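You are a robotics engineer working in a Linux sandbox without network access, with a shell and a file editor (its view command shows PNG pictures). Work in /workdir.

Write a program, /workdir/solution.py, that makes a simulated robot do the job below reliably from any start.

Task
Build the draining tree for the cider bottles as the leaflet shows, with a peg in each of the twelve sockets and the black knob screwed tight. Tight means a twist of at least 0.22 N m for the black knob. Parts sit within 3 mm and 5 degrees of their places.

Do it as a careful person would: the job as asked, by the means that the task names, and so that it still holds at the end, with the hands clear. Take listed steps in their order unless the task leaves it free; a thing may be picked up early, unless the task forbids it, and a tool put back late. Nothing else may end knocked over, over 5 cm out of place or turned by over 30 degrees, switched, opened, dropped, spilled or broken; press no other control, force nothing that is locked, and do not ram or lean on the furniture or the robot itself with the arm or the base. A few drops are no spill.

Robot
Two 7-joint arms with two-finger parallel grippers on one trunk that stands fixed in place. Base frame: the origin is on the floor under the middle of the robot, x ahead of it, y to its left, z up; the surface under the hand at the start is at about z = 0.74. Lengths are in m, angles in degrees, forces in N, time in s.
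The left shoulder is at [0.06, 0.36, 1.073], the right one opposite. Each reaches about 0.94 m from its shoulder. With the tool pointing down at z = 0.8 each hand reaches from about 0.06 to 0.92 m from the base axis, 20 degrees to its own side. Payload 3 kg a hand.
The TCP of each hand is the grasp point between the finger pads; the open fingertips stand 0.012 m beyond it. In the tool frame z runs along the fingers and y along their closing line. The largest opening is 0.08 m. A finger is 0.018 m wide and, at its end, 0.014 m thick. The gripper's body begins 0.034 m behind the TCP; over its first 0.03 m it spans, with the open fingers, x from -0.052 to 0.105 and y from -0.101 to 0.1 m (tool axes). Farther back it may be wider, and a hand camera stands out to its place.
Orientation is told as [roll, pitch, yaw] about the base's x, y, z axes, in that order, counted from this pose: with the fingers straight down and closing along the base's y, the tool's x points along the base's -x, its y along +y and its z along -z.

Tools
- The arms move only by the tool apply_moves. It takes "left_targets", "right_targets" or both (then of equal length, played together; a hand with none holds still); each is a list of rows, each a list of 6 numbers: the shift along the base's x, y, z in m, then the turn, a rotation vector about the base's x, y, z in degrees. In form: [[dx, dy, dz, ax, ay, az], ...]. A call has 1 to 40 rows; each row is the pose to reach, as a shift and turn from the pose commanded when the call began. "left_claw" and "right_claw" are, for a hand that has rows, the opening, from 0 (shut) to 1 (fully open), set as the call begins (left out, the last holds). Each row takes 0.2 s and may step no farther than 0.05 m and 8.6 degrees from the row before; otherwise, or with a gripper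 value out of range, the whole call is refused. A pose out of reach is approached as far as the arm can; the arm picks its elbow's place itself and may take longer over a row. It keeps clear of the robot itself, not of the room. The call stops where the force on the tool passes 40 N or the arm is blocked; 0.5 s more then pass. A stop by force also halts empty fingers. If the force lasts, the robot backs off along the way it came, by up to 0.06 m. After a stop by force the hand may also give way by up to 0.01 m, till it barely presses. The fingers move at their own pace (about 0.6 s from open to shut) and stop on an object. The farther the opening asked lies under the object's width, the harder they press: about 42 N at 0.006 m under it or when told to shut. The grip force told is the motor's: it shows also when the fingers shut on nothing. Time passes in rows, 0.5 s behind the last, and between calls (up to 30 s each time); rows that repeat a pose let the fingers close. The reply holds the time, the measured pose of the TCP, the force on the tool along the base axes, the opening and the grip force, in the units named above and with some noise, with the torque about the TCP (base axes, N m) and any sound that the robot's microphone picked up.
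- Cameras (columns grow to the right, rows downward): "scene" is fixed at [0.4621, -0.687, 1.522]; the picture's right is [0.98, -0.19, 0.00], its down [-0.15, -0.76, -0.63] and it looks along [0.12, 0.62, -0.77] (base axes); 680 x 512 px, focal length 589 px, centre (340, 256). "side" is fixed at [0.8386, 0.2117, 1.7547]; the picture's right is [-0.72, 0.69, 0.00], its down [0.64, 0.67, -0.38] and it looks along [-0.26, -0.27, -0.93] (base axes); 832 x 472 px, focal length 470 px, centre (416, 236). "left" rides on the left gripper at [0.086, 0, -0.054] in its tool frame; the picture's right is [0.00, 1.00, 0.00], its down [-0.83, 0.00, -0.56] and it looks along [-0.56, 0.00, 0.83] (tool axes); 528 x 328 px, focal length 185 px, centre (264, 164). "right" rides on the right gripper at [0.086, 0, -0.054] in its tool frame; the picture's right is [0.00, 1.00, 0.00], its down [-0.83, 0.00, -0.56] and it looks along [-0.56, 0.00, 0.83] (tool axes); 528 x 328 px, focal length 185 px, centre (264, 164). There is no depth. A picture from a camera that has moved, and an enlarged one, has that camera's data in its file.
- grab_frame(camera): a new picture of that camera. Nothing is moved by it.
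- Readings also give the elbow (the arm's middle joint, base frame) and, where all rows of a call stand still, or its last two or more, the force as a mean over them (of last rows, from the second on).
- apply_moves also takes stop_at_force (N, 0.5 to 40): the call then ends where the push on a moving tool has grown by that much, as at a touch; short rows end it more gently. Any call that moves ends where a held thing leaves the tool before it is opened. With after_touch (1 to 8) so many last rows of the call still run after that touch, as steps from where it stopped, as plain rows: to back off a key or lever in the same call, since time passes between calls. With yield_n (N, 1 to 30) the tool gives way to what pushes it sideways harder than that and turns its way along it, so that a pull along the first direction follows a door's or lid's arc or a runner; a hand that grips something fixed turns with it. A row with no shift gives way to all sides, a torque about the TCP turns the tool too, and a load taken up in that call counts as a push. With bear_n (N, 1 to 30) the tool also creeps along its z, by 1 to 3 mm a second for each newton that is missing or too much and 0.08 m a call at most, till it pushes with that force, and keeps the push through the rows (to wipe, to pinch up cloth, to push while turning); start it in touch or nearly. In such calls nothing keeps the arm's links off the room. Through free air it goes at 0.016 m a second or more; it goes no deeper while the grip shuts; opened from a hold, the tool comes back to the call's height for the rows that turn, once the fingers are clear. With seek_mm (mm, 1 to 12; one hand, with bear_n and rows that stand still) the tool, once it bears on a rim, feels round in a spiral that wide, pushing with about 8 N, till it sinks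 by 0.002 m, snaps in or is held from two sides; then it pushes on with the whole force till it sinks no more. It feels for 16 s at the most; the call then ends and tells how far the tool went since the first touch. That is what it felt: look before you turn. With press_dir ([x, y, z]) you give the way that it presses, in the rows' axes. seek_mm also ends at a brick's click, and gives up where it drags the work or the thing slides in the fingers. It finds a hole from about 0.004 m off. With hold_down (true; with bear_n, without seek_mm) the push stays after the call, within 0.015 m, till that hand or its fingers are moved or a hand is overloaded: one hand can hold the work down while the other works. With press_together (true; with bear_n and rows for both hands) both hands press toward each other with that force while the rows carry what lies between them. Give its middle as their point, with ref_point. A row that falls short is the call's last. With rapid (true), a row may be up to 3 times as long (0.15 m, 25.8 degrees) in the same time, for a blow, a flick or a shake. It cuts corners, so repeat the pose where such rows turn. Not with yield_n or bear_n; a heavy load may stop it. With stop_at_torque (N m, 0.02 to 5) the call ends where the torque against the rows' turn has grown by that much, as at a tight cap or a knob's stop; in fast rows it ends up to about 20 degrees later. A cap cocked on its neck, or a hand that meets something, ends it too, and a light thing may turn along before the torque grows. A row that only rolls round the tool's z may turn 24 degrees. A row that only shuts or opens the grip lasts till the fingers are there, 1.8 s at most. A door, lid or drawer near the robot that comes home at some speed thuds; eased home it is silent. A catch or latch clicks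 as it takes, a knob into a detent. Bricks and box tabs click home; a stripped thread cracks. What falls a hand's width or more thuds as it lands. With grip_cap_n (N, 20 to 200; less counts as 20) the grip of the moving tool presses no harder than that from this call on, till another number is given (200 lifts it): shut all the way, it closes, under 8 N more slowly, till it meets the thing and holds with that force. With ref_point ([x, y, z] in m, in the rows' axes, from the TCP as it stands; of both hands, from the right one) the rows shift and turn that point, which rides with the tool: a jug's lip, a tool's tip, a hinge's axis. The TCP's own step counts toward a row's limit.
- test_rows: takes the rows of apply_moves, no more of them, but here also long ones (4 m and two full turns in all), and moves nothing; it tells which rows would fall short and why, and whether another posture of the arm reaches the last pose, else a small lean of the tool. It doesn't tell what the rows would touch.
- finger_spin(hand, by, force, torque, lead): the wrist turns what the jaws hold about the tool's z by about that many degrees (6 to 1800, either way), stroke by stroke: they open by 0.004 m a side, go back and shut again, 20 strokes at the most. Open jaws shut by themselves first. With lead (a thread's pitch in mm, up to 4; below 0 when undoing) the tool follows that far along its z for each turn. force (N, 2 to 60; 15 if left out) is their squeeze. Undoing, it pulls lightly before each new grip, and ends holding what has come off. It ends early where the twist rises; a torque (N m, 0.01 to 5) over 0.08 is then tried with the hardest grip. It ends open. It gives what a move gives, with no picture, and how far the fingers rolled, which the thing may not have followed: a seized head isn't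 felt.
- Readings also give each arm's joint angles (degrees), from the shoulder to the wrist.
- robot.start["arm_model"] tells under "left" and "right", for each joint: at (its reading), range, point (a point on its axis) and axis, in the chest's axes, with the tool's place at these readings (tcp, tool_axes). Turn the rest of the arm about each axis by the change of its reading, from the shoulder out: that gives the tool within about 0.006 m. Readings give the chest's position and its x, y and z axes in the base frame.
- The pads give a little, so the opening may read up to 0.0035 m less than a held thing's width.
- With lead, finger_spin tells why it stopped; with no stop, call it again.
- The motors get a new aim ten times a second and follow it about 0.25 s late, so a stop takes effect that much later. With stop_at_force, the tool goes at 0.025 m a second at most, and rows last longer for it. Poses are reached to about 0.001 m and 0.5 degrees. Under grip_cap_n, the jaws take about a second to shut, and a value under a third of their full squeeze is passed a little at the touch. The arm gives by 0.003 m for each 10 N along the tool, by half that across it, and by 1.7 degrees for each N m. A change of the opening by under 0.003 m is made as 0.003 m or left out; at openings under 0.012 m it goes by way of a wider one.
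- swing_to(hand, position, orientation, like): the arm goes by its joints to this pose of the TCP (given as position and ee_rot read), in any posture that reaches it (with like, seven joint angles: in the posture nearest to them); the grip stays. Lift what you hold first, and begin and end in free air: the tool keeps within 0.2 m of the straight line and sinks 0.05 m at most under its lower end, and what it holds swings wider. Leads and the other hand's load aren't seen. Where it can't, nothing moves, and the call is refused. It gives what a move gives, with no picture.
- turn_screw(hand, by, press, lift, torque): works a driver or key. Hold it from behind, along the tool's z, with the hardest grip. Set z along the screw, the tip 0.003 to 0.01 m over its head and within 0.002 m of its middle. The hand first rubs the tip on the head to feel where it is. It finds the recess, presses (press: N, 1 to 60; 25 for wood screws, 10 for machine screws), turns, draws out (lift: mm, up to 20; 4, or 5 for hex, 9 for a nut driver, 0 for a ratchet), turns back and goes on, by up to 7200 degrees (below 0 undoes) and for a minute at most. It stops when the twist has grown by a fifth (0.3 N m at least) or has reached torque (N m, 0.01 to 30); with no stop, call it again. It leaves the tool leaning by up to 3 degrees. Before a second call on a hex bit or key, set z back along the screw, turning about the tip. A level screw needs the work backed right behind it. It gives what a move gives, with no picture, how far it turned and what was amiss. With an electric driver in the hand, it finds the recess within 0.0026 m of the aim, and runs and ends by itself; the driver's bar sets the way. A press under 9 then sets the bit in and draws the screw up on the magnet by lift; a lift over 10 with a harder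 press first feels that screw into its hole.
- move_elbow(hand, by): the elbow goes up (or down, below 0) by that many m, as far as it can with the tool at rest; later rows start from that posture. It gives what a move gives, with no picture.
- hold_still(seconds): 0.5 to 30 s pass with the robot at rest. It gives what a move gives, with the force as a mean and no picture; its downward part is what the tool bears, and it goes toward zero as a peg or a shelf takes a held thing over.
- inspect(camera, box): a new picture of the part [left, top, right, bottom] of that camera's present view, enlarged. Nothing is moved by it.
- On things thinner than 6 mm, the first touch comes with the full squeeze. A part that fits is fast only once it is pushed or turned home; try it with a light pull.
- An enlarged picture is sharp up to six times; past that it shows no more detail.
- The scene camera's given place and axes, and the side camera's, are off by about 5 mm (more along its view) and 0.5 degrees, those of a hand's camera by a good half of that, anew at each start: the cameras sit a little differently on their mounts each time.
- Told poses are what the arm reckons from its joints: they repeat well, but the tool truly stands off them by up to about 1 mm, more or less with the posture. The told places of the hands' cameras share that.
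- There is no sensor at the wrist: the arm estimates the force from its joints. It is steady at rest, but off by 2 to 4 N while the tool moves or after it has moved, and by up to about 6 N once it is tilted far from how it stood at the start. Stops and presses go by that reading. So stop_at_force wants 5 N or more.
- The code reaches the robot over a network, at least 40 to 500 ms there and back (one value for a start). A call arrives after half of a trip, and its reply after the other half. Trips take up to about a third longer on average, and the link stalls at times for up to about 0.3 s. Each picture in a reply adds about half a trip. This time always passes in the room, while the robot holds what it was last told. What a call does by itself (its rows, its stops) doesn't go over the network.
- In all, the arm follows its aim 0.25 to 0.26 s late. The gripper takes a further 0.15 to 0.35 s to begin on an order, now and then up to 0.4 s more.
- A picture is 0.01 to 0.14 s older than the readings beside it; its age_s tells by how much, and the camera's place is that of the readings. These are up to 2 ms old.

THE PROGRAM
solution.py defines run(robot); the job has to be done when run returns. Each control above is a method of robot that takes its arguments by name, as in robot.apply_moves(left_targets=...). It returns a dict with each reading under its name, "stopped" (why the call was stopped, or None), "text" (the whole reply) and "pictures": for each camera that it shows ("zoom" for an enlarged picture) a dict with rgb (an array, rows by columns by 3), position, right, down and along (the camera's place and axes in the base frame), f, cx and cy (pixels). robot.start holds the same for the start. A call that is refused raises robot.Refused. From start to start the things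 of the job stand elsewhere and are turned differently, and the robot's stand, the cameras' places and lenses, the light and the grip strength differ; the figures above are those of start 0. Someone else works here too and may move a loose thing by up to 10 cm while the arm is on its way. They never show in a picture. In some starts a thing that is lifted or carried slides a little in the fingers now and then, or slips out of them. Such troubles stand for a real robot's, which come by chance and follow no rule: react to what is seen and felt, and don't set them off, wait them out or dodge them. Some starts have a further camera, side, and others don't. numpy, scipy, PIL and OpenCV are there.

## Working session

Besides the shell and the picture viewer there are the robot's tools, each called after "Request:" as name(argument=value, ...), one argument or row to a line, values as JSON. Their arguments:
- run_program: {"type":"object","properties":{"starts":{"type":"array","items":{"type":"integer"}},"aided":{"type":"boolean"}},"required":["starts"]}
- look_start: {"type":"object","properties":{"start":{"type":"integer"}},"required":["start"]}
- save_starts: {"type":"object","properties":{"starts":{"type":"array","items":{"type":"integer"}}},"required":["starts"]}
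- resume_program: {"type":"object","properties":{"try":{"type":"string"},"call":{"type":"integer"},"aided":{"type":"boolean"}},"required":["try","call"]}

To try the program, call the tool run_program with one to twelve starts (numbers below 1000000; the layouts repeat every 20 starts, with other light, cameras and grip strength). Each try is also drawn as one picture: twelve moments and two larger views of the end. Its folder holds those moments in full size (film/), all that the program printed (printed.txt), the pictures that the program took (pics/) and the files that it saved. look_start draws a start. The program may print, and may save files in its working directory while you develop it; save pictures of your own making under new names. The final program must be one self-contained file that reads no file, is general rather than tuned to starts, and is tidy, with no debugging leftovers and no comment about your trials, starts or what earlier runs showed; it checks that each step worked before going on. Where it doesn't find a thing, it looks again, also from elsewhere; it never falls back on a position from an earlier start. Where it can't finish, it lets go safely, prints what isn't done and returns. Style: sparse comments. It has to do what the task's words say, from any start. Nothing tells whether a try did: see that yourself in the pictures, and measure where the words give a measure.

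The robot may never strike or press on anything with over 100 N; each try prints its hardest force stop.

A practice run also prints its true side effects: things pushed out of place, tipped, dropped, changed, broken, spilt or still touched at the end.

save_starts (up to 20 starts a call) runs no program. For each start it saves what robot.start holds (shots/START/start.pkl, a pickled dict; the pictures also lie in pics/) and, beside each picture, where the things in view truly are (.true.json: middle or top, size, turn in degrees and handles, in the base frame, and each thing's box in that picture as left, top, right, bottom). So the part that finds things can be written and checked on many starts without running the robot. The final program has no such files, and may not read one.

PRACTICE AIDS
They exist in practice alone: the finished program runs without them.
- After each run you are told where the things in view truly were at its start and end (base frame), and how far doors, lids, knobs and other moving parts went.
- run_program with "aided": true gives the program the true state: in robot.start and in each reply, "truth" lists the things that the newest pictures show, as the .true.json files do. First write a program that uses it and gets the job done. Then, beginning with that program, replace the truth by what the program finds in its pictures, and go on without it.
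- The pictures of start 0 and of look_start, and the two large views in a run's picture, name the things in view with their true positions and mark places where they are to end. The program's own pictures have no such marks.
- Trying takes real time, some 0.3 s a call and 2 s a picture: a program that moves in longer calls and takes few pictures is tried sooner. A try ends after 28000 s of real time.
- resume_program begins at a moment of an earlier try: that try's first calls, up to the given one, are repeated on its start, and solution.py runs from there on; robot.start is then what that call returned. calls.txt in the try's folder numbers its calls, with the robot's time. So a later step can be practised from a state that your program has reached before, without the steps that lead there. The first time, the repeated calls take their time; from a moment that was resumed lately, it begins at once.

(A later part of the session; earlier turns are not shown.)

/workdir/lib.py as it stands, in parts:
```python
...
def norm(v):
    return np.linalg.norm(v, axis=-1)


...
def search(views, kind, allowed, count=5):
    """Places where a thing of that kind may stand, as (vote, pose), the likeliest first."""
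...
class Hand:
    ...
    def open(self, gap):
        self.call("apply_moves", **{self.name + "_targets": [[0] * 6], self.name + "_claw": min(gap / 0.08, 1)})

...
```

Request:
run_program(
  starts=[64,65,67,69,70,71,72,73,74,75,76,79],
)

```text
start 64: the program ran to its end; ended at 755 s after 353 calls; force stops 0; side effects: none; picture: runs/035_start64/film.png
truly, at the start (base frame, m): enamel drip dish middle [0.591, 0.009, 0.856], turned 117.0 degrees; six-socket hub middle [0.715, 0.313, 0.773], turned 34.0 degrees; tree peg middle [0.541, 0.356, 0.799], turned -119.0 degrees; tree peg middle [0.518, 0.314, 0.799], turned -119.0 degrees; tree peg middle [0.495, 0.272, 0.799], turned -119.0 degrees; tree peg middle [0.583, 0.333, 0.799], turned -119.0 degrees; tree peg middle [0.56, 0.291, 0.799], turned -119.0 degrees; tree peg middle [0.537, 0.249, 0.799], turned -119.0 degrees; six-socket hub middle [0.65, -0.351, 0.773], turned 133.0 degrees; tree peg middle [0.497, -0.219, 0.799], turned -103.0 degrees; tree peg middle [0.486, -0.266, 0.799], turned -103.0 degrees; tree peg middle [0.475, -0.313, 0.799], turned -103.0 degrees; tree peg middle [0.544, -0.23, 0.799], turned -103.0 degrees; tree peg middle [0.533, -0.277, 0.799], turned -103.0 degrees; tree peg middle [0.522, -0.323, 0.799], turned -103.0 degrees; blue spacer middle [0.346, 0.2, 0.762], turned 34.0 degrees
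truly, at the end (base frame, m): enamel drip dish middle [0.591, 0.009, 0.856], turned 117.0 degrees; six-socket hub middle [0.592, 0.009, 0.803], turned 34.0 degrees; tree peg middle [0.614, 0.056, 0.935], turned -73.0 degrees; tree peg middle [0.635, 0.038, 0.824], turned -104.0 degrees; tree peg middle [0.545, 0.032, 0.824], turned 40.0 degrees; tree peg middle [0.643, 0.013, 0.935], turned -23.0 degrees; tree peg middle [0.539, 0.005, 0.935], turned 131.0 degrees; tree peg middle [0.548, -0.02, 0.824], turned -154.0 degrees; six-socket hub middle [0.591, 0.009, 0.914], turned -176.0 degrees; tree peg middle [0.568, -0.038, 0.935], turned -115.0 degrees; tree peg middle [0.562, 0.052, 0.935], turned -94.0 degrees; tree peg middle [0.621, -0.034, 0.935], turned -122.0 degrees; tree peg middle [0.596, -0.044, 0.824], turned -77.0 degrees; tree peg middle [0.589, 0.061, 0.824], turned 27.0 degrees; tree peg middle [0.639, -0.015, 0.824], turned -135.0 degrees; blue spacer middle [0.591, 0.009, 0.858], turned -11.0 degrees

start 65: the program ran to its end; ended at 811 s after 359 calls; force stops 0; side effects: none; picture: runs/035_start65/film.png
truly, at the start (base frame, m): enamel drip dish middle [0.456, 0.111, 0.856], turned -150.0 degrees; six-socket hub middle [0.706, 0.115, 0.773], turned -120.0 degrees; tree peg middle [0.452, 0.424, 0.799], turned -97.0 degrees; tree peg middle [0.446, 0.376, 0.799], turned -97.0 degrees; tree peg middle [0.44, 0.328, 0.799], turned -97.0 degrees; tree peg middle [0.499, 0.418, 0.799], turned -97.0 degrees; tree peg middle [0.494, 0.37, 0.799], turned -97.0 degrees; tree peg middle [0.488, 0.323, 0.799], turned -97.0 degrees; six-socket hub middle [0.604, -0.128, 0.773], turned 15.0 degrees; tree peg middle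 [0.415, -0.096, 0.799], turned -103.0 degrees; tree peg middle [0.405, -0.143, 0.799], turned -103.0 degrees; tree peg middle [0.394, -0.189, 0.799], turned -103.0 degrees; tree peg middle [0.462, -0.107, 0.799], turned -103.0 degrees; tree peg middle [0.451, -0.153, 0.799], turned -103.0 degrees; tree peg middle [0.441, -0.2, 0.799], turned -103.0 degrees; blue spacer middle [0.557, 0.305, 0.762], turned -151.0 degrees
truly, at the end (base frame, m): enamel drip dish middle [0.456, 0.111, 0.856], turned -150.0 degrees; six-socket hub middle [0.457, 0.111, 0.803], turned -154.0 degrees; tree peg middle [0.404, 0.115, 0.935], turned -110.0 degrees; tree peg middle [0.433, 0.159, 0.935], turned -61.0 degrees; tree peg middle [0.508, 0.108, 0.935], turned -74.0 degrees; tree peg middle [0.5, 0.082, 0.824], turned -126.0 degrees; tree peg middle [0.453, 0.058, 0.824], turned -166.0 degrees; tree peg middle [0.409, 0.088, 0.824], turned 116.0 degrees; six-socket hub middle [0.456, 0.112, 0.914], turned -4.0 degrees; tree peg middle [0.485, 0.155, 0.935], turned -57.0 degrees; tree peg middle [0.426, 0.068, 0.935], turned -106.0 degrees; tree peg middle [0.479, 0.064, 0.935], turned -82.0 degrees; tree peg middle [0.503, 0.134, 0.824], turned -46.0 degrees; tree peg middle [0.413, 0.14, 0.824], turned 5.0 degrees; tree peg middle [0.46, 0.163, 0.824], turned -27.0 degrees; blue spacer middle [0.456, 0.111, 0.858], turned -166.0 degrees

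start 67: the program ran to its end; ended at 760 s after 370 calls; force stops 0; side effects: none; picture: runs/035_start67/film.png
truly, at the start (base frame, m): enamel drip dish middle [0.536, -0.038, 0.856], turned -68.0 degrees; six-socket hub middle [0.328, 0.173, 0.773], turned 84.0 degrees; tree peg middle [0.411, 0.255, 0.799], turned -90.0 degrees; tree peg middle [0.411, 0.207, 0.799], turned -90.0 degrees; tree peg middle [0.411, 0.159, 0.799], turned -90.0 degrees; tree peg middle [0.459, 0.255, 0.799], turned -90.0 degrees; tree peg middle [0.459, 0.207, 0.799], turned -90.0 degrees; tree peg middle [0.459, 0.159, 0.799], turned -90.0 degrees; six-socket hub middle [0.559, -0.302, 0.773], turned 51.0 degrees; tree peg middle [0.391, -0.227, 0.799], turned -84.0 degrees; tree peg middle [0.396, -0.275, 0.799], turned -84.0 degrees; tree peg middle [0.402, -0.323, 0.799], turned -84.0 degrees; tree peg middle [0.439, -0.222, 0.799], turned -84.0 degrees; tree peg middle [0.444, -0.27, 0.799], turned -84.0 degrees; tree peg middle [0.449, -0.317, 0.799], turned -84.0 degrees; blue spacer middle [0.647, 0.153, 0.762], turned 173.0 degrees
truly, at the end (base frame, m): enamel drip dish middle [0.536, -0.038, 0.856], turned -68.0 degrees; six-socket hub middle [0.536, -0.038, 0.914], turned 63.0 degrees; tree peg middle [0.539, -0.091, 0.824], turned -153.0 degrees; tree peg middle [0.483, -0.04, 0.935], turned -16.0 degrees; tree peg middle [0.512, -0.084, 0.935], turned -99.0 degrees; tree peg middle [0.534, 0.014, 0.824], turned -88.0 degrees; tree peg middle [0.58, -0.01, 0.824], turned -51.0 degrees; tree peg middle [0.49, -0.015, 0.824], turned 9.0 degrees; six-socket hub middle [0.537, -0.038, 0.803], turned 33.0 degrees; tree peg middle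 [0.564, -0.082, 0.935], turned -98.0 degrees; tree peg middle [0.588, -0.035, 0.935], turned -17.0 degrees; tree peg middle [0.507, 0.006, 0.935], turned -4.0 degrees; tree peg middle [0.584, -0.062, 0.824], turned -47.0 degrees; tree peg middle [0.493, -0.067, 0.824], turned -150.0 degrees; tree peg middle [0.56, 0.009, 0.935], turned -39.0 degrees; blue spacer middle [0.536, -0.038, 0.858], turned 158.0 degrees

start 69: the program ran to its end; ended at 885 s after 362 calls; force stops 0; side effects: none; picture: runs/035_start69/film.png
truly, at the start (base frame, m): enamel drip dish middle [0.469, 0.108, 0.856], turned -3.0 degrees; six-socket hub middle [0.718, 0.279, 0.773], turned 106.0 degrees; tree peg middle [0.448, 0.369, 0.799], turned -62.0 degrees; tree peg middle [0.47, 0.327, 0.799], turned -62.0 degrees; tree peg middle [0.493, 0.285, 0.799], turned -62.0 degrees; tree peg middle [0.49, 0.392, 0.799], turned -62.0 degrees; tree peg middle [0.513, 0.349, 0.799], turned -62.0 degrees; tree peg middle [0.535, 0.307, 0.799], turned -62.0 degrees; six-socket hub middle [0.703, 0.132, 0.773], turned -69.0 degrees; tree peg middle [0.435, -0.076, 0.799], turned -72.0 degrees; tree peg middle [0.45, -0.122, 0.799], turned -72.0 degrees; tree peg middle [0.465, -0.167, 0.799], turned -72.0 degrees; tree peg middle [0.48, -0.061, 0.799], turned -72.0 degrees; tree peg middle [0.495, -0.107, 0.799], turned -72.0 degrees; tree peg middle [0.511, -0.152, 0.799], turned -72.0 degrees; blue spacer middle [0.555, 0.495, 0.762], turned 1.0 degrees
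truly, at the end (base frame, m): enamel drip dish middle [0.469, 0.108, 0.856], turned -3.0 degrees; six-socket hub middle [0.469, 0.107, 0.803], turned 89.0 degrees; tree peg middle [0.417, 0.11, 0.935], turned 1.0 degrees; tree peg middle [0.521, 0.106, 0.935], turned -91.0 degrees; tree peg middle [0.493, 0.062, 0.935], turned -154.0 degrees; tree peg middle [0.515, 0.081, 0.824], turned -51.0 degrees; tree peg middle [0.423, 0.082, 0.824], turned -132.0 degrees; tree peg middle [0.469, 0.055, 0.824], turned -140.0 degrees; six-socket hub middle [0.469, 0.108, 0.914], turned -123.0 degrees; tree peg middle [0.441, 0.064, 0.935], turned -55.0 degrees; tree peg middle [0.497, 0.152, 0.935], turned -5.0 degrees; tree peg middle [0.471, 0.16, 0.824], turned 1.0 degrees; tree peg middle [0.445, 0.155, 0.935], turned -109.0 degrees; tree peg middle [0.424, 0.134, 0.824], turned 36.0 degrees; tree peg middle [0.516, 0.132, 0.824], turned -14.0 degrees; blue spacer middle [0.469, 0.108, 0.858], turned -15.0 degrees

start 70: the program ran to its end; ended at 741 s after 340 calls; force stops 0; side effects: none; picture: runs/035_start70/film.png
truly, at the start (base frame, m): enamel drip dish middle [0.525, 0.085, 0.856], turned -4.0 degrees; six-socket hub middle [0.724, 0.225, 0.773], turned 88.0 degrees; tree peg middle [0.466, 0.393, 0.799], turned -78.0 degrees; tree peg middle [0.476, 0.346, 0.799], turned -78.0 degrees; tree peg middle [0.487, 0.3, 0.799], turned -78.0 degrees; tree peg middle [0.513, 0.403, 0.799], turned -78.0 degrees; tree peg middle [0.523, 0.357, 0.799], turned -78.0 degrees; tree peg middle [0.533, 0.31, 0.799], turned -78.0 degrees; six-socket hub middle [0.722, -0.193, 0.773], turned -15.0 degrees; tree peg middle [0.438, -0.119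, 0.799], turned -90.0 degrees; tree peg middle [0.438, -0.167, 0.799], turned -90.0 degrees; tree peg middle [0.438, -0.215, 0.799], turned -90.0 degrees; tree peg middle [0.486, -0.119, 0.799], turned -90.0 degrees; tree peg middle [0.486, -0.167, 0.799], turned -90.0 degrees; tree peg middle [0.486, -0.215, 0.799], turned -90.0 degrees; blue spacer middle [0.409, 0.383, 0.762], turned -78.0 degrees
truly, at the end (base frame, m): enamel drip dish middle [0.525, 0.085, 0.856], turned -4.0 degrees; six-socket hub middle [0.526, 0.085, 0.803], turned 88.0 degrees; tree peg middle [0.473, 0.088, 0.935], turned 147.0 degrees; tree peg middle [0.497, 0.042, 0.935], turned 171.0 degrees; tree peg middle [0.479, 0.061, 0.824], turned -39.0 degrees; tree peg middle [0.578, 0.083, 0.935], turned -132.0 degrees; tree peg middle [0.524, 0.033, 0.824], turned -88.0 degrees; tree peg middle [0.572, 0.11, 0.824], turned -64.0 degrees; six-socket hub middle [0.525, 0.086, 0.914], turned -3.0 degrees; tree peg middle [0.549, 0.039, 0.935], turned -142.0 degrees; tree peg middle [0.501, 0.132, 0.935], turned -45.0 degrees; tree peg middle [0.553, 0.13, 0.935], turned 10.0 degrees; tree peg middle [0.57, 0.058, 0.824], turned -30.0 degrees; tree peg middle [0.481, 0.113, 0.824], turned 10.0 degrees; tree peg middle [0.528, 0.138, 0.824], turned -2.0 degrees; blue spacer middle [0.525, 0.086, 0.858], turned -108.0 degrees

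start 71: the program ran to its end; ended at 905 s after 372 calls; force stops 0; side effects: none; picture: runs/035_start71/film.png
truly, at the start (base frame, m): enamel drip dish middle [0.75, 0.006, 0.856], turned 97.0 degrees; six-socket hub middle [0.786, 0.245, 0.773], turned 136.0 degrees; tree peg middle [0.511, 0.293, 0.799], turned -101.0 degrees; tree peg middle [0.502, 0.246, 0.799], turned -101.0 degrees; tree peg middle [0.492, 0.199, 0.799], turned -101.0 degrees; tree peg middle [0.558, 0.284, 0.799], turned -101.0 degrees; tree peg middle [0.549, 0.237, 0.799], turned -101.0 degrees; tree peg middle [0.539, 0.19, 0.799], turned -101.0 degrees; six-socket hub middle [0.822, -0.233, 0.773], turned 135.0 degrees; tree peg middle [0.553, -0.173, 0.799], turned -119.0 degrees; tree peg middle [0.53, -0.215, 0.799], turned -119.0 degrees; tree peg middle [0.507, -0.257, 0.799], turned -119.0 degrees; tree peg middle [0.595, -0.196, 0.799], turned -119.0 degrees; tree peg middle [0.572, -0.238, 0.799], turned -119.0 degrees; tree peg middle [0.549, -0.28, 0.799], turned -119.0 degrees; blue spacer middle [0.579, 0.007, 0.762], turned 50.0 degrees
truly, at the end (base frame, m): enamel drip dish middle [0.75, 0.006, 0.856], turned 97.0 degrees; six-socket hub middle [0.75, 0.006, 0.803], turned 147.0 degrees; tree peg middle [0.797, 0.03, 0.824], turned -86.0 degrees; tree peg middle [0.725, 0.052, 0.935], turned -24.0 degrees; tree peg middle [0.722, -0.038, 0.935], turned 158.0 degrees; tree peg middle [0.753, 0.058, 0.824], turned -91.0 degrees; tree peg middle [0.707, 0.035, 0.824], turned -32.0 degrees; tree peg middle [0.778, 0.05, 0.935], turned -81.0 degrees; six-socket hub middle [0.749, 0.006, 0.914], turned 177.0 degrees; tree peg middle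 [0.773, -0.041, 0.935], turned -131.0 degrees; tree peg middle [0.704, -0.017, 0.824], turned -165.0 degrees; tree peg middle [0.795, -0.022, 0.824], turned -123.0 degrees; tree peg middle [0.802, 0.003, 0.935], turned 89.0 degrees; tree peg middle [0.697, 0.008, 0.935], turned -75.0 degrees; tree peg middle [0.748, -0.046, 0.824], turned -162.0 degrees; blue spacer middle [0.749, 0.006, 0.858], turned 109.0 degrees

start 72: the program ran to its end; ended at 774 s after 360 calls; force stops 0; side effects: none; picture: runs/035_start72/film.png
truly, at the start (base frame, m): enamel drip dish middle [0.668, 0.006, 0.856], turned -77.0 degrees; six-socket hub middle [0.766, 0.224, 0.773], turned -7.0 degrees; tree peg middle [0.568, 0.282, 0.799], turned -90.0 degrees; tree peg middle [0.567, 0.234, 0.799], turned -90.0 degrees; tree peg middle [0.567, 0.186, 0.799], turned -90.0 degrees; tree peg middle [0.616, 0.282, 0.799], turned -90.0 degrees; tree peg middle [0.615, 0.234, 0.799], turned -90.0 degrees; tree peg middle [0.615, 0.186, 0.799], turned -90.0 degrees; six-socket hub middle [0.891, -0.266, 0.773], turned 11.0 degrees; tree peg middle [0.606, -0.176, 0.799], turned -81.0 degrees; tree peg middle [0.614, -0.223, 0.799], turned -81.0 degrees; tree peg middle [0.621, -0.27, 0.799], turned -81.0 degrees; tree peg middle [0.653, -0.168, 0.799], turned -81.0 degrees; tree peg middle [0.661, -0.215, 0.799], turned -81.0 degrees; tree peg middle [0.669, -0.263, 0.799], turned -81.0 degrees; blue spacer middle [0.499, 0.229, 0.762], turned -85.0 degrees
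truly, at the end (base frame, m): enamel drip dish middle [0.668, 0.006, 0.856], turned -77.0 degrees; six-socket hub middle [0.668, 0.006, 0.803], turned -29.0 degrees; tree peg middle [0.713, 0.033, 0.824], turned -60.0 degrees; tree peg middle [0.667, 0.058, 0.824], turned -47.0 degrees; tree peg middle [0.623, -0.021, 0.824], turned -124.0 degrees; tree peg middle [0.72, 0.006, 0.935], turned -64.0 degrees; tree peg middle [0.643, -0.041, 0.935], turned -139.0 degrees; tree peg middle [0.693, 0.051, 0.935], turned -29.0 degrees; six-socket hub middle [0.668, 0.005, 0.914], turned 1.0 degrees; tree peg middle [0.669, -0.047, 0.824], turned -69.0 degrees; tree peg middle [0.615, 0.004, 0.935], turned -63.0 degrees; tree peg middle [0.714, -0.02, 0.824], turned -120.0 degrees; tree peg middle [0.622, 0.031, 0.824], turned 102.0 degrees; tree peg middle [0.64, 0.05, 0.935], turned 8.0 degrees; tree peg middle [0.695, -0.04, 0.935], turned -127.0 degrees; blue spacer middle [0.668, 0.005, 0.858], turned -146.0 degrees

start 73: the program ran to its end; ended at 695 s after 340 calls; force stops 0; side effects: none; picture: runs/035_start73/film.png
truly, at the start (base frame, m): enamel drip dish middle [0.49, 0.119, 0.856], turned -84.0 degrees; six-socket hub middle [0.6, 0.361, 0.773], turned -170.0 degrees; tree peg middle [0.416, 0.472, 0.799], turned -59.0 degrees; tree peg middle [0.441, 0.431, 0.799], turned -59.0 degrees; tree peg middle [0.465, 0.39, 0.799], turned -59.0 degrees; tree peg middle [0.457, 0.497, 0.799], turned -59.0 degrees; tree peg middle [0.482, 0.456, 0.799], turned -59.0 degrees; tree peg middle [0.507, 0.415, 0.799], turned -59.0 degrees; six-socket hub middle [0.33, -0.066, 0.773], turned 179.0 degrees; tree peg middle [0.433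, -0.077, 0.799], turned -99.0 degrees; tree peg middle [0.426, -0.125, 0.799], turned -99.0 degrees; tree peg middle [0.419, -0.172, 0.799], turned -99.0 degrees; tree peg middle [0.481, -0.084, 0.799], turned -99.0 degrees; tree peg middle [0.473, -0.132, 0.799], turned -99.0 degrees; tree peg middle [0.466, -0.179, 0.799], turned -99.0 degrees; blue spacer middle [0.619, 0.453, 0.762], turned -31.0 degrees
truly, at the end (base frame, m): enamel drip dish middle [0.49, 0.119, 0.856], turned -84.0 degrees; six-socket hub middle [0.491, 0.119, 0.803], turned -150.0 degrees; tree peg middle [0.438, 0.119, 0.935], turned -104.0 degrees; tree peg middle [0.464, 0.165, 0.935], turned -61.0 degrees; tree peg middle [0.542, 0.12, 0.935], turned -75.0 degrees; tree peg middle [0.446, 0.093, 0.824], turned -170.0 degrees; tree peg middle [0.491, 0.172, 0.824], turned -48.0 degrees; tree peg middle [0.536, 0.093, 0.824], turned -34.0 degrees; six-socket hub middle [0.49, 0.12, 0.914], turned -120.0 degrees; tree peg middle [0.464, 0.074, 0.935], turned -137.0 degrees; tree peg middle [0.516, 0.165, 0.935], turned -55.0 degrees; tree peg middle [0.517, 0.075, 0.935], turned -57.0 degrees; tree peg middle [0.491, 0.067, 0.824], turned -110.0 degrees; tree peg middle [0.445, 0.145, 0.824], turned 12.0 degrees; tree peg middle [0.536, 0.145, 0.824], turned -59.0 degrees; blue spacer middle [0.491, 0.119, 0.858], turned -92.0 degrees

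start 74: the program ran to its end; ended at 801 s after 343 calls; force stops 0; side effects: none; picture: runs/035_start74/film.png
truly, at the start (base frame, m): enamel drip dish middle [0.562, 0.185, 0.856], turned -92.0 degrees; six-socket hub middle [0.758, 0.161, 0.773], turned 48.0 degrees; tree peg middle [0.541, 0.431, 0.799], turned -51.0 degrees; tree peg middle [0.571, 0.393, 0.799], turned -51.0 degrees; tree peg middle [0.601, 0.356, 0.799], turned -51.0 degrees; tree peg middle [0.579, 0.461, 0.799], turned -51.0 degrees; tree peg middle [0.609, 0.423, 0.799], turned -51.0 degrees; tree peg middle [0.639, 0.385, 0.799], turned -51.0 degrees; six-socket hub middle [0.747, -0.03, 0.773], turned -112.0 degrees; tree peg middle [0.499, -0.007, 0.799], turned -111.0 degrees; tree peg middle [0.481, -0.052, 0.799], turned -111.0 degrees; tree peg middle [0.464, -0.097, 0.799], turned -111.0 degrees; tree peg middle [0.543, -0.024, 0.799], turned -111.0 degrees; tree peg middle [0.526, -0.069, 0.799], turned -111.0 degrees; tree peg middle [0.509, -0.114, 0.799], turned -111.0 degrees; blue spacer middle [0.733, 0.553, 0.762], turned 51.0 degrees
truly, at the end (base frame, m): enamel drip dish middle [0.562, 0.185, 0.856], turned -92.0 degrees; six-socket hub middle [0.562, 0.186, 0.914], turned 1.0 degrees; tree peg middle [0.608, 0.159, 0.824], turned -66.0 degrees; tree peg middle [0.517, 0.159, 0.824], turned 172.0 degrees; tree peg middle [0.562, 0.237, 0.824], turned -12.0 degrees; tree peg middle [0.614, 0.187, 0.935], turned -34.0 degrees; tree peg middle [0.51, 0.185, 0.935], turned -145.0 degrees; tree peg middle [0.588, 0.231, 0.935], turned -71.0 degrees; six-socket hub middle [0.563, 0.185, 0.803], turned -89.0 degrees; tree peg middle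 [0.537, 0.14, 0.935], turned -101.0 degrees; tree peg middle [0.535, 0.231, 0.935], turned -12.0 degrees; tree peg middle [0.589, 0.141, 0.935], turned -126.0 degrees; tree peg middle [0.517, 0.211, 0.824], turned -21.0 degrees; tree peg middle [0.563, 0.133, 0.824], turned -92.0 degrees; tree peg middle [0.608, 0.212, 0.824], turned -60.0 degrees; blue spacer middle [0.562, 0.185, 0.858], turned 51.0 degrees

start 75: the program ran to its end; ended at 756 s after 343 calls; force stops 0; side effects: none; picture: runs/035_start75/film.png
truly, at the start (base frame, m): enamel drip dish middle [0.527, 0.006, 0.856], turned 39.0 degrees; six-socket hub middle [0.605, 0.236, 0.773], turned 69.0 degrees; tree peg middle [0.452, 0.347, 0.799], turned -102.0 degrees; tree peg middle [0.442, 0.3, 0.799], turned -102.0 degrees; tree peg middle [0.432, 0.254, 0.799], turned -102.0 degrees; tree peg middle [0.499, 0.337, 0.799], turned -102.0 degrees; tree peg middle [0.489, 0.29, 0.799], turned -102.0 degrees; tree peg middle [0.479, 0.243, 0.799], turned -102.0 degrees; six-socket hub middle [0.573, -0.46, 0.773], turned 152.0 degrees; tree peg middle [0.46, -0.262, 0.799], turned -69.0 degrees; tree peg middle [0.477, -0.307, 0.799], turned -69.0 degrees; tree peg middle [0.494, -0.351, 0.799], turned -69.0 degrees; tree peg middle [0.505, -0.245, 0.799], turned -69.0 degrees; tree peg middle [0.522, -0.289, 0.799], turned -69.0 degrees; tree peg middle [0.539, -0.334, 0.799], turned -69.0 degrees; blue spacer middle [0.651, 0.366, 0.762], turned -78.0 degrees
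truly, at the end (base frame, m): enamel drip dish middle [0.527, 0.006, 0.856], turned 39.0 degrees; six-socket hub middle [0.528, 0.006, 0.803], turned 92.0 degrees; tree peg middle [0.475, 0.003, 0.935], turned -62.0 degrees; tree peg middle [0.555, -0.039, 0.935], turned -137.0 degrees; tree peg middle [0.579, 0.007, 0.935], turned -128.0 degrees; tree peg middle [0.574, -0.019, 0.824], turned -73.0 degrees; tree peg middle [0.484, -0.022, 0.824], turned 121.0 degrees; tree peg middle [0.481, 0.03, 0.824], turned 103.0 degrees; six-socket hub middle [0.527, 0.005, 0.914], turned -178.0 degrees; tree peg middle [0.526, 0.058, 0.824], turned -21.0 degrees; tree peg middle [0.572, 0.034, 0.824], turned 12.0 degrees; tree peg middle [0.499, 0.05, 0.935], turned 9.0 degrees; tree peg middle [0.53, -0.047, 0.824], turned -74.0 degrees; tree peg middle [0.551, 0.052, 0.935], turned -5.0 degrees; tree peg middle [0.503, -0.041, 0.935], turned -118.0 degrees; blue spacer middle [0.527, 0.006, 0.858], turned -94.0 degrees

start 76: the program ran to its end; ended at 756 s after 346 calls; force stops 0; side effects: none; picture: runs/035_start76/film.png
truly, at the start (base frame, m): enamel drip dish middle [0.568, 0.128, 0.856], turned -94.0 degrees; six-socket hub middle [0.714, 0.343, 0.773], turned -92.0 degrees; tree peg middle [0.571, 0.423, 0.799], turned -98.0 degrees; tree peg middle [0.564, 0.376, 0.799], turned -98.0 degrees; tree peg middle [0.557, 0.328, 0.799], turned -98.0 degrees; tree peg middle [0.618, 0.416, 0.799], turned -98.0 degrees; tree peg middle [0.611, 0.369, 0.799], turned -98.0 degrees; tree peg middle [0.604, 0.321, 0.799], turned -98.0 degrees; six-socket hub middle [0.606, -0.059, 0.773], turned 105.0 degrees; tree peg middle [0.388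, -0.071, 0.799], turned -87.0 degrees; tree peg middle [0.391, -0.119, 0.799], turned -87.0 degrees; tree peg middle [0.393, -0.167, 0.799], turned -87.0 degrees; tree peg middle [0.436, -0.069, 0.799], turned -87.0 degrees; tree peg middle [0.438, -0.117, 0.799], turned -87.0 degrees; tree peg middle [0.441, -0.165, 0.799], turned -87.0 degrees; blue spacer middle [0.621, 0.516, 0.762], turned 170.0 degrees
truly, at the end (base frame, m): enamel drip dish middle [0.568, 0.128, 0.856], turned -94.0 degrees; six-socket hub middle [0.567, 0.128, 0.914], turned -117.0 degrees; tree peg middle [0.524, 0.099, 0.824], turned 105.0 degrees; tree peg middle [0.544, 0.082, 0.935], turned -121.0 degrees; tree peg middle [0.612, 0.156, 0.824], turned -80.0 degrees; tree peg middle [0.571, 0.075, 0.824], turned -136.0 degrees; tree peg middle [0.62, 0.131, 0.935], turned -87.0 degrees; tree peg middle [0.591, 0.175, 0.935], turned -115.0 degrees; six-socket hub middle [0.568, 0.127, 0.803], turned 93.0 degrees; tree peg middle [0.515, 0.125, 0.935], turned -158.0 degrees; tree peg middle [0.539, 0.172, 0.935], turned -8.0 degrees; tree peg middle [0.596, 0.084, 0.935], turned -128.0 degrees; tree peg middle [0.615, 0.103, 0.824], turned 173.0 degrees; tree peg middle [0.522, 0.151, 0.824], turned -64.0 degrees; tree peg middle [0.566, 0.18, 0.824], turned 51.0 degrees; blue spacer middle [0.568, 0.128, 0.858], turned 174.0 degrees

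start 79: the program ran to its end; ended at 711 s after 343 calls; force stops 0; side effects: none; picture: runs/035_start79/film.png
truly, at the start (base frame, m): enamel drip dish middle [0.473, 0.097, 0.856], turned -106.0 degrees; six-socket hub middle [0.637, 0.324, 0.773], turned 134.0 degrees; tree peg middle [0.422, 0.422, 0.799], turned -104.0 degrees; tree peg middle [0.411, 0.376, 0.799], turned -104.0 degrees; tree peg middle [0.4, 0.329, 0.799], turned -104.0 degrees; tree peg middle [0.469, 0.411, 0.799], turned -104.0 degrees; tree peg middle [0.458, 0.364, 0.799], turned -104.0 degrees; tree peg middle [0.446, 0.318, 0.799], turned -104.0 degrees; six-socket hub middle [0.576, -0.121, 0.773], turned -103.0 degrees; tree peg middle [0.351, -0.117, 0.799], turned -115.0 degrees; tree peg middle [0.331, -0.161, 0.799], turned -115.0 degrees; tree peg middle [0.31, -0.204, 0.799], turned -115.0 degrees; tree peg middle [0.394, -0.138, 0.799], turned -115.0 degrees; tree peg middle [0.374, -0.181, 0.799], turned -115.0 degrees; tree peg middle [0.354, -0.225, 0.799], turned -115.0 degrees; blue spacer middle [0.667, 0.485, 0.762], turned 110.0 degrees
truly, at the end (base frame, m): enamel drip dish middle [0.473, 0.097, 0.856], turned -106.0 degrees; six-socket hub middle [0.474, 0.098, 0.803], turned 90.0 degrees; tree peg middle [0.448, 0.051, 0.935], turned -141.0 degrees; tree peg middle [0.447, 0.142, 0.935], turned -134.0 degrees; tree peg middle [0.421, 0.096, 0.935], turned -147.0 degrees; tree peg middle [0.519, 0.124, 0.824], turned -76.0 degrees; tree peg middle [0.429, 0.071, 0.824], turned -170.0 degrees; tree peg middle [0.428, 0.124, 0.824], turned -118.0 degrees; six-socket hub middle [0.474, 0.097, 0.914], turned -120.0 degrees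; tree peg middle [0.526, 0.097, 0.935], turned -25.0 degrees; tree peg middle [0.5, 0.052, 0.935], turned -43.0 degrees; tree peg middle [0.5, 0.142, 0.935], turned -7.0 degrees; tree peg middle [0.519, 0.072, 0.824], turned -50.0 degrees; tree peg middle [0.474, 0.045, 0.824], turned -139.0 degrees; tree peg middle [0.474, 0.15, 0.824], turned 2.0 degrees; blue spacer middle [0.473, 0.098, 0.858], turned 65.0 degrees
```

```bash
cd /workdir && cp -r src src_v6 && for d in runs/035_*; do echo "== $d"; cat $d/printed.txt | head -5 | cut -c1-200; grep -hE 'DROP|\] recover|plan ASKEW|TROUBLE|REFUSED|NONE|set_down|SLID|MOVED|CRASH|blocked|swing_to stopped' $d/log.txt | cut -c1-170; grep -h "finger_spin" $d/log.txt | tail -1 | cut -c1-200; done
```

```text
== runs/035_start64
[247|150]   REFUSED swing_to it found no way there; nothing moved q [ 32.3  -9.5  -0.1 146.6 -24.5   8.8  69.6] to [  24.8   14.3    1.9  131.1 -117.     0.9   -2.9]
[526|237]   left finger_spin the twist at the wrist rose to the torque asked for ['fingers rolled: 85.0', 'strokes: 3'] p[590.4   8.4 981.2] gap 0.0563
== runs/035_start65
[412|230] SLID knob [ 2.2 -0.1  3.4] [0.  0.6 0. ] n9 0.41 0.98 0.95 0.76 0.34 0.29 0.15 0.22 0.20
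[552|240]   right finger_spin the twist at the wrist rose to the torque asked for ['fingers rolled: 312.0', 'strokes: 5'] p[456.2 111.4 979.1] gap 0.0563
== runs/035_start67
[357|215] plan NONE to dish cpu 0.5
[544|253]   left finger_spin the twist at the wrist rose to the torque asked for ['fingers rolled: 209.0', 'strokes: 4'] p[536.4 -38.2 979.2] gap 0.0563
== runs/035_start69
[590|235]   left finger_spin the twist at the wrist rose to the torque asked for ['fingers rolled: 209.0', 'strokes: 5'] p[469.  107.9 978.8] gap 0.0565
== runs/035_start70
[496|227]   right finger_spin the twist at the wrist rose to the torque asked for ['fingers rolled: 363.0', 'strokes: 6'] p[525.5  84.7 979.8] gap 0.0563
== runs/035_start71
[624|251]   right finger_spin the twist at the wrist rose to the torque asked for ['fingers rolled: 174.0', 'strokes: 5'] p[750.1   5.4 981.1] gap 0.0566
== runs/035_start72
[220|133]   REFUSED swing_to it found no way there; nothing moved q [41.6 62.3  0.3 47.3 -0.3 70.4 -8.6] to [  5.5 -14.7  10.8 137.1  60.9   6.9  62.6]
[234|139]   REFUSED swing_to it found no way there; nothing moved q [ 17.1 -14.8  -0.4 138.2  53.3   4.8  68.3] to [ 36.3  23.5   5.  121.1  97.   -8.1  76.4]
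[525|241]   right finger_spin the twist at the wrist rose to the torque asked for ['fingers rolled: 363.0', 'strokes: 6'] p[667.6   5.7 981.4] gap 0.0562
== runs/035_start73
[483|229]   right finger_spin the twist at the wrist rose to the torque asked for ['fingers rolled: 320.0', 'strokes: 4'] p[490.4 119.4 978.7] gap 0.0563
== runs/035_start74
[563|232]   right finger_spin the twist at the wrist rose to the torque asked for ['fingers rolled: 312.0', 'strokes: 4'] p[562.1 185.7 980.4] gap 0.0555
== runs/035_start75
[529|232]   right finger_spin the twist at the wrist rose to the torque asked for ['fingers rolled: 312.0', 'strokes: 4'] p[527.3   5.7 980.5] gap 0.0563
== runs/035_start76
[108|58]   REFUSED swing_to it found no way there; nothing moved q [ 35.7 -15.7 -14.7 126.4   1.5  15.6 -58.5] to [26.5 63.7  4.1 44.9 25.7 91.  10. ]
[539|234]   left finger_spin the twist at the wrist rose to the torque asked for ['fingers rolled: 135.0', 'strokes: 4'] p[567.5 127.9 979.8] gap 0.0562
== runs/035_start79
[480|225]   left finger_spin the twist at the wrist rose to the torque asked for ['fingers rolled: 363.0', 'strokes: 5'] p[473.4  97.2 979.7] gap 0.0562
```

View /workdir/runs/035_start64/film.png

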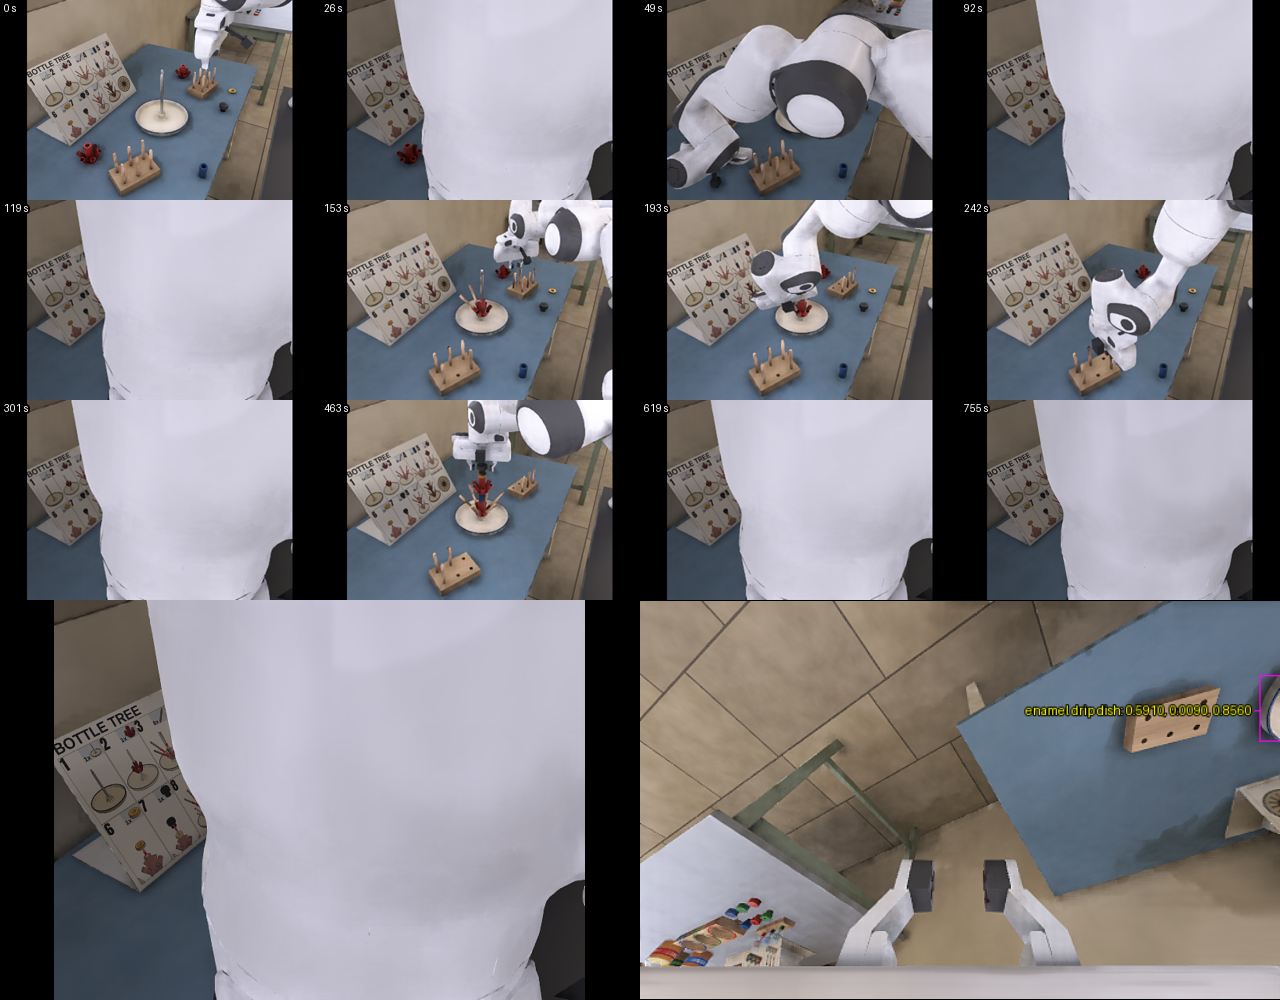

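```bash
cd /workdir && python3 - <<'E'
import re,glob,numpy as np
sh=[];d=[]
for f in sorted(glob.glob('runs/035_*/log.txt')):
    L=open(f).read().split('\n')
    for l in L:
        m=re.search(r'check_approach hub\+ share (\S+) d\[(.*?)\]',l)
        if m: sh.append(float(m.group(1))); d.append([float(x) for x in m.group(2).split()])
    print(f[5:18],'stops',sum('apply_moves' in l and 'push' in l.lower() or 'apply_moves' in l and 'force' in l.lower() for l in L),'feeds',sum('] feed' in l for l in L), [re.search(r'left (\S+)',l).group(1) for l in L if '] feed' in l])
sh=np.array(sh);d=np.array(d)
print(len(sh),np.percentile(sh,[5,10,25,50,75]),(sh>0.65).mean()); g=sh>0.65
print(np.percentile(np.linalg.norm(d[g,:2],axis=1),[50,75,90,99,100]))
E
ls runs/035_start64/pics | tail -4; cat mont.py
```

```text
035_start64/l stops 15 feeds 17 ['-0.1', '-0.2', '-0.4', '0.1', '-0.3', '-0.3', '-0.3', '-0.3', '-1.0', '-1.0', '-0.9', '-0.1', '0.1', '-0.2', '0.0', '0.0', '-0.1']
035_start65/l stops 15 feeds 17 ['0.6', '0.3', '0.8', '0.6', '-0.2', '-0.0', '0.1', '0.1', '-0.1', '-0.3', '-0.6', '12.6', '-0.1', '0.6', '-0.3', '1.2', '0.6']
035_start67/l stops 16 feeds 18 ['-0.3', '0.6', '0.0', '-0.3', '-0.6', '-0.6', '0.4', '0.5', '-0.3', '-1.2', '-2.3', '0.4', '-0.1', '-0.4', '0.4', '0.3', '0.8', '-0.0']
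035_start69/l stops 15 feeds 17 ['1.4', '-0.2', '-0.7', '0.1', '-0.4', '-0.6', '-0.0', '0.5', '-0.7', '-0.0', '-0.1', '0.3', '-0.1', '-0.3', '0.2', '0.1', '-0.2']
035_start70/l stops 15 feeds 17 ['0.7', '0.5', '-0.2', '-0.2', '-0.8', '-0.4', '1.0', '0.4', '-0.2', '-0.2', '-0.5', '-0.3', '-0.3', '-0.2', '-0.0', '0.1', '1.2']
035_start71/l stops 16 feeds 17 ['0.6', '0.6', '-0.3', '0.7', '-0.6', '0.6', '-0.4', '-0.1', '-0.3', '0.2', '-0.4', '0.5', '0.5', '1.0', '0.7', '-0.4', '1.9']
035_start72/l stops 16 feeds 17 ['0.4', '-0.4', '0.1', '0.4', '-0.9', '1.5', '1.3', '0.4', '1.0', '-0.3', '-0.2', '-0.1', '0.1', '0.4', '0.1', '-0.2', '0.9']
035_start73/l stops 15 feeds 17 ['0.6', '-0.3', '-0.3', '-0.1', '0.2', '-0.7', '-0.0', '0.5', '0.2', '-0.9', '-1.3', '0.1', '0.1', '-0.3', '0.6', '0.4', '1.5']
035_start74/l stops 15 feeds 17 ['0.5', '-1.0', '-0.2', '0.7', '-1.0', '-0.6', '-0.3', '-0.1', '-0.2', '-0.6', '-0.4', '-0.2', '-0.1', '-0.0', '1.2', '-0.1', '0.9']
035_start75/l stops 15 feeds 17 ['0.6', '-0.3', '-0.4', '-0.1', '-0.7', '-0.6', '-0.3', '0.8', '0.5', '-0.3', '-0.9', '-0.5', '0.0', '0.4', '0.2', '0.0', '0.5']
035_start76/l stops 15 feeds 17 ['0.3', '-0.1', '0.6', '0.2', '-0.3', '-0.0', '0.8', '0.2', '1.1', '-0.3', '-0.9', '1.1', '0.3', '0.3', '0.0', '0.3', '0.3']
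035_start79/l stops 15 feeds 17 ['0.2', '-0.1', '0.2', '0.4', '-0.0', '0.2', '0.1', '-0.1', '0.2', '-0.1', '-0.8', '0.4', '0.4', '0.1', '0.3', '0.2', '-0.0']
144 [0.7715 0.8    0.88   0.97   1.    ] 0.9791666666666666
[0.6        0.86023253 1.08166538 1.99794888 2.28035085]
392_zoom.json
392_zoom.png
398_zoom.json
398_zoom.png
import sys, cv2, numpy as np
def mont(files,out,cols=2,scale=1.0,label=True):
    ims=[cv2.imread(f) if isinstance(f,str) else f for f in files]
    if scale!=1: ims=[cv2.resize(i,None,fx=scale,fy=scale,interpolation=cv2.INTER_AREA if scale<1 else cv2.INTER_CUBIC) for i in ims]
    H=max(i.shape[0] for i in ims); W=max(i.shape[1] for i in ims)
    rows=(len(ims)+cols-1)//cols
    o=np.zeros((rows*H,cols*W,3),np.uint8)
    for k,i in enumerate(ims):
        y,x=(k//cols)*H,(k%cols)*W
        o[y:y+i.shape[0],x:x+i.shape[1]]=i
        if label and isinstance(files[k],str): cv2.putText(o,files[k].split('/')[-1][:-4],(x+4,y+16),0,0.5,(0,255,255),1)
    cv2.imwrite(out,o)
if __name__=='__main__':
    mont(sys.argv[4:],sys.argv[1],int(sys.argv[2]),float(sys.argv[3]))
```

```bash
cd /workdir && python3 mont.py v/end35.png 3 0.8 $(for d in runs/035_*; do ls $d/pics/*.png | tail -1; done)
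```

```text
(no output)
```

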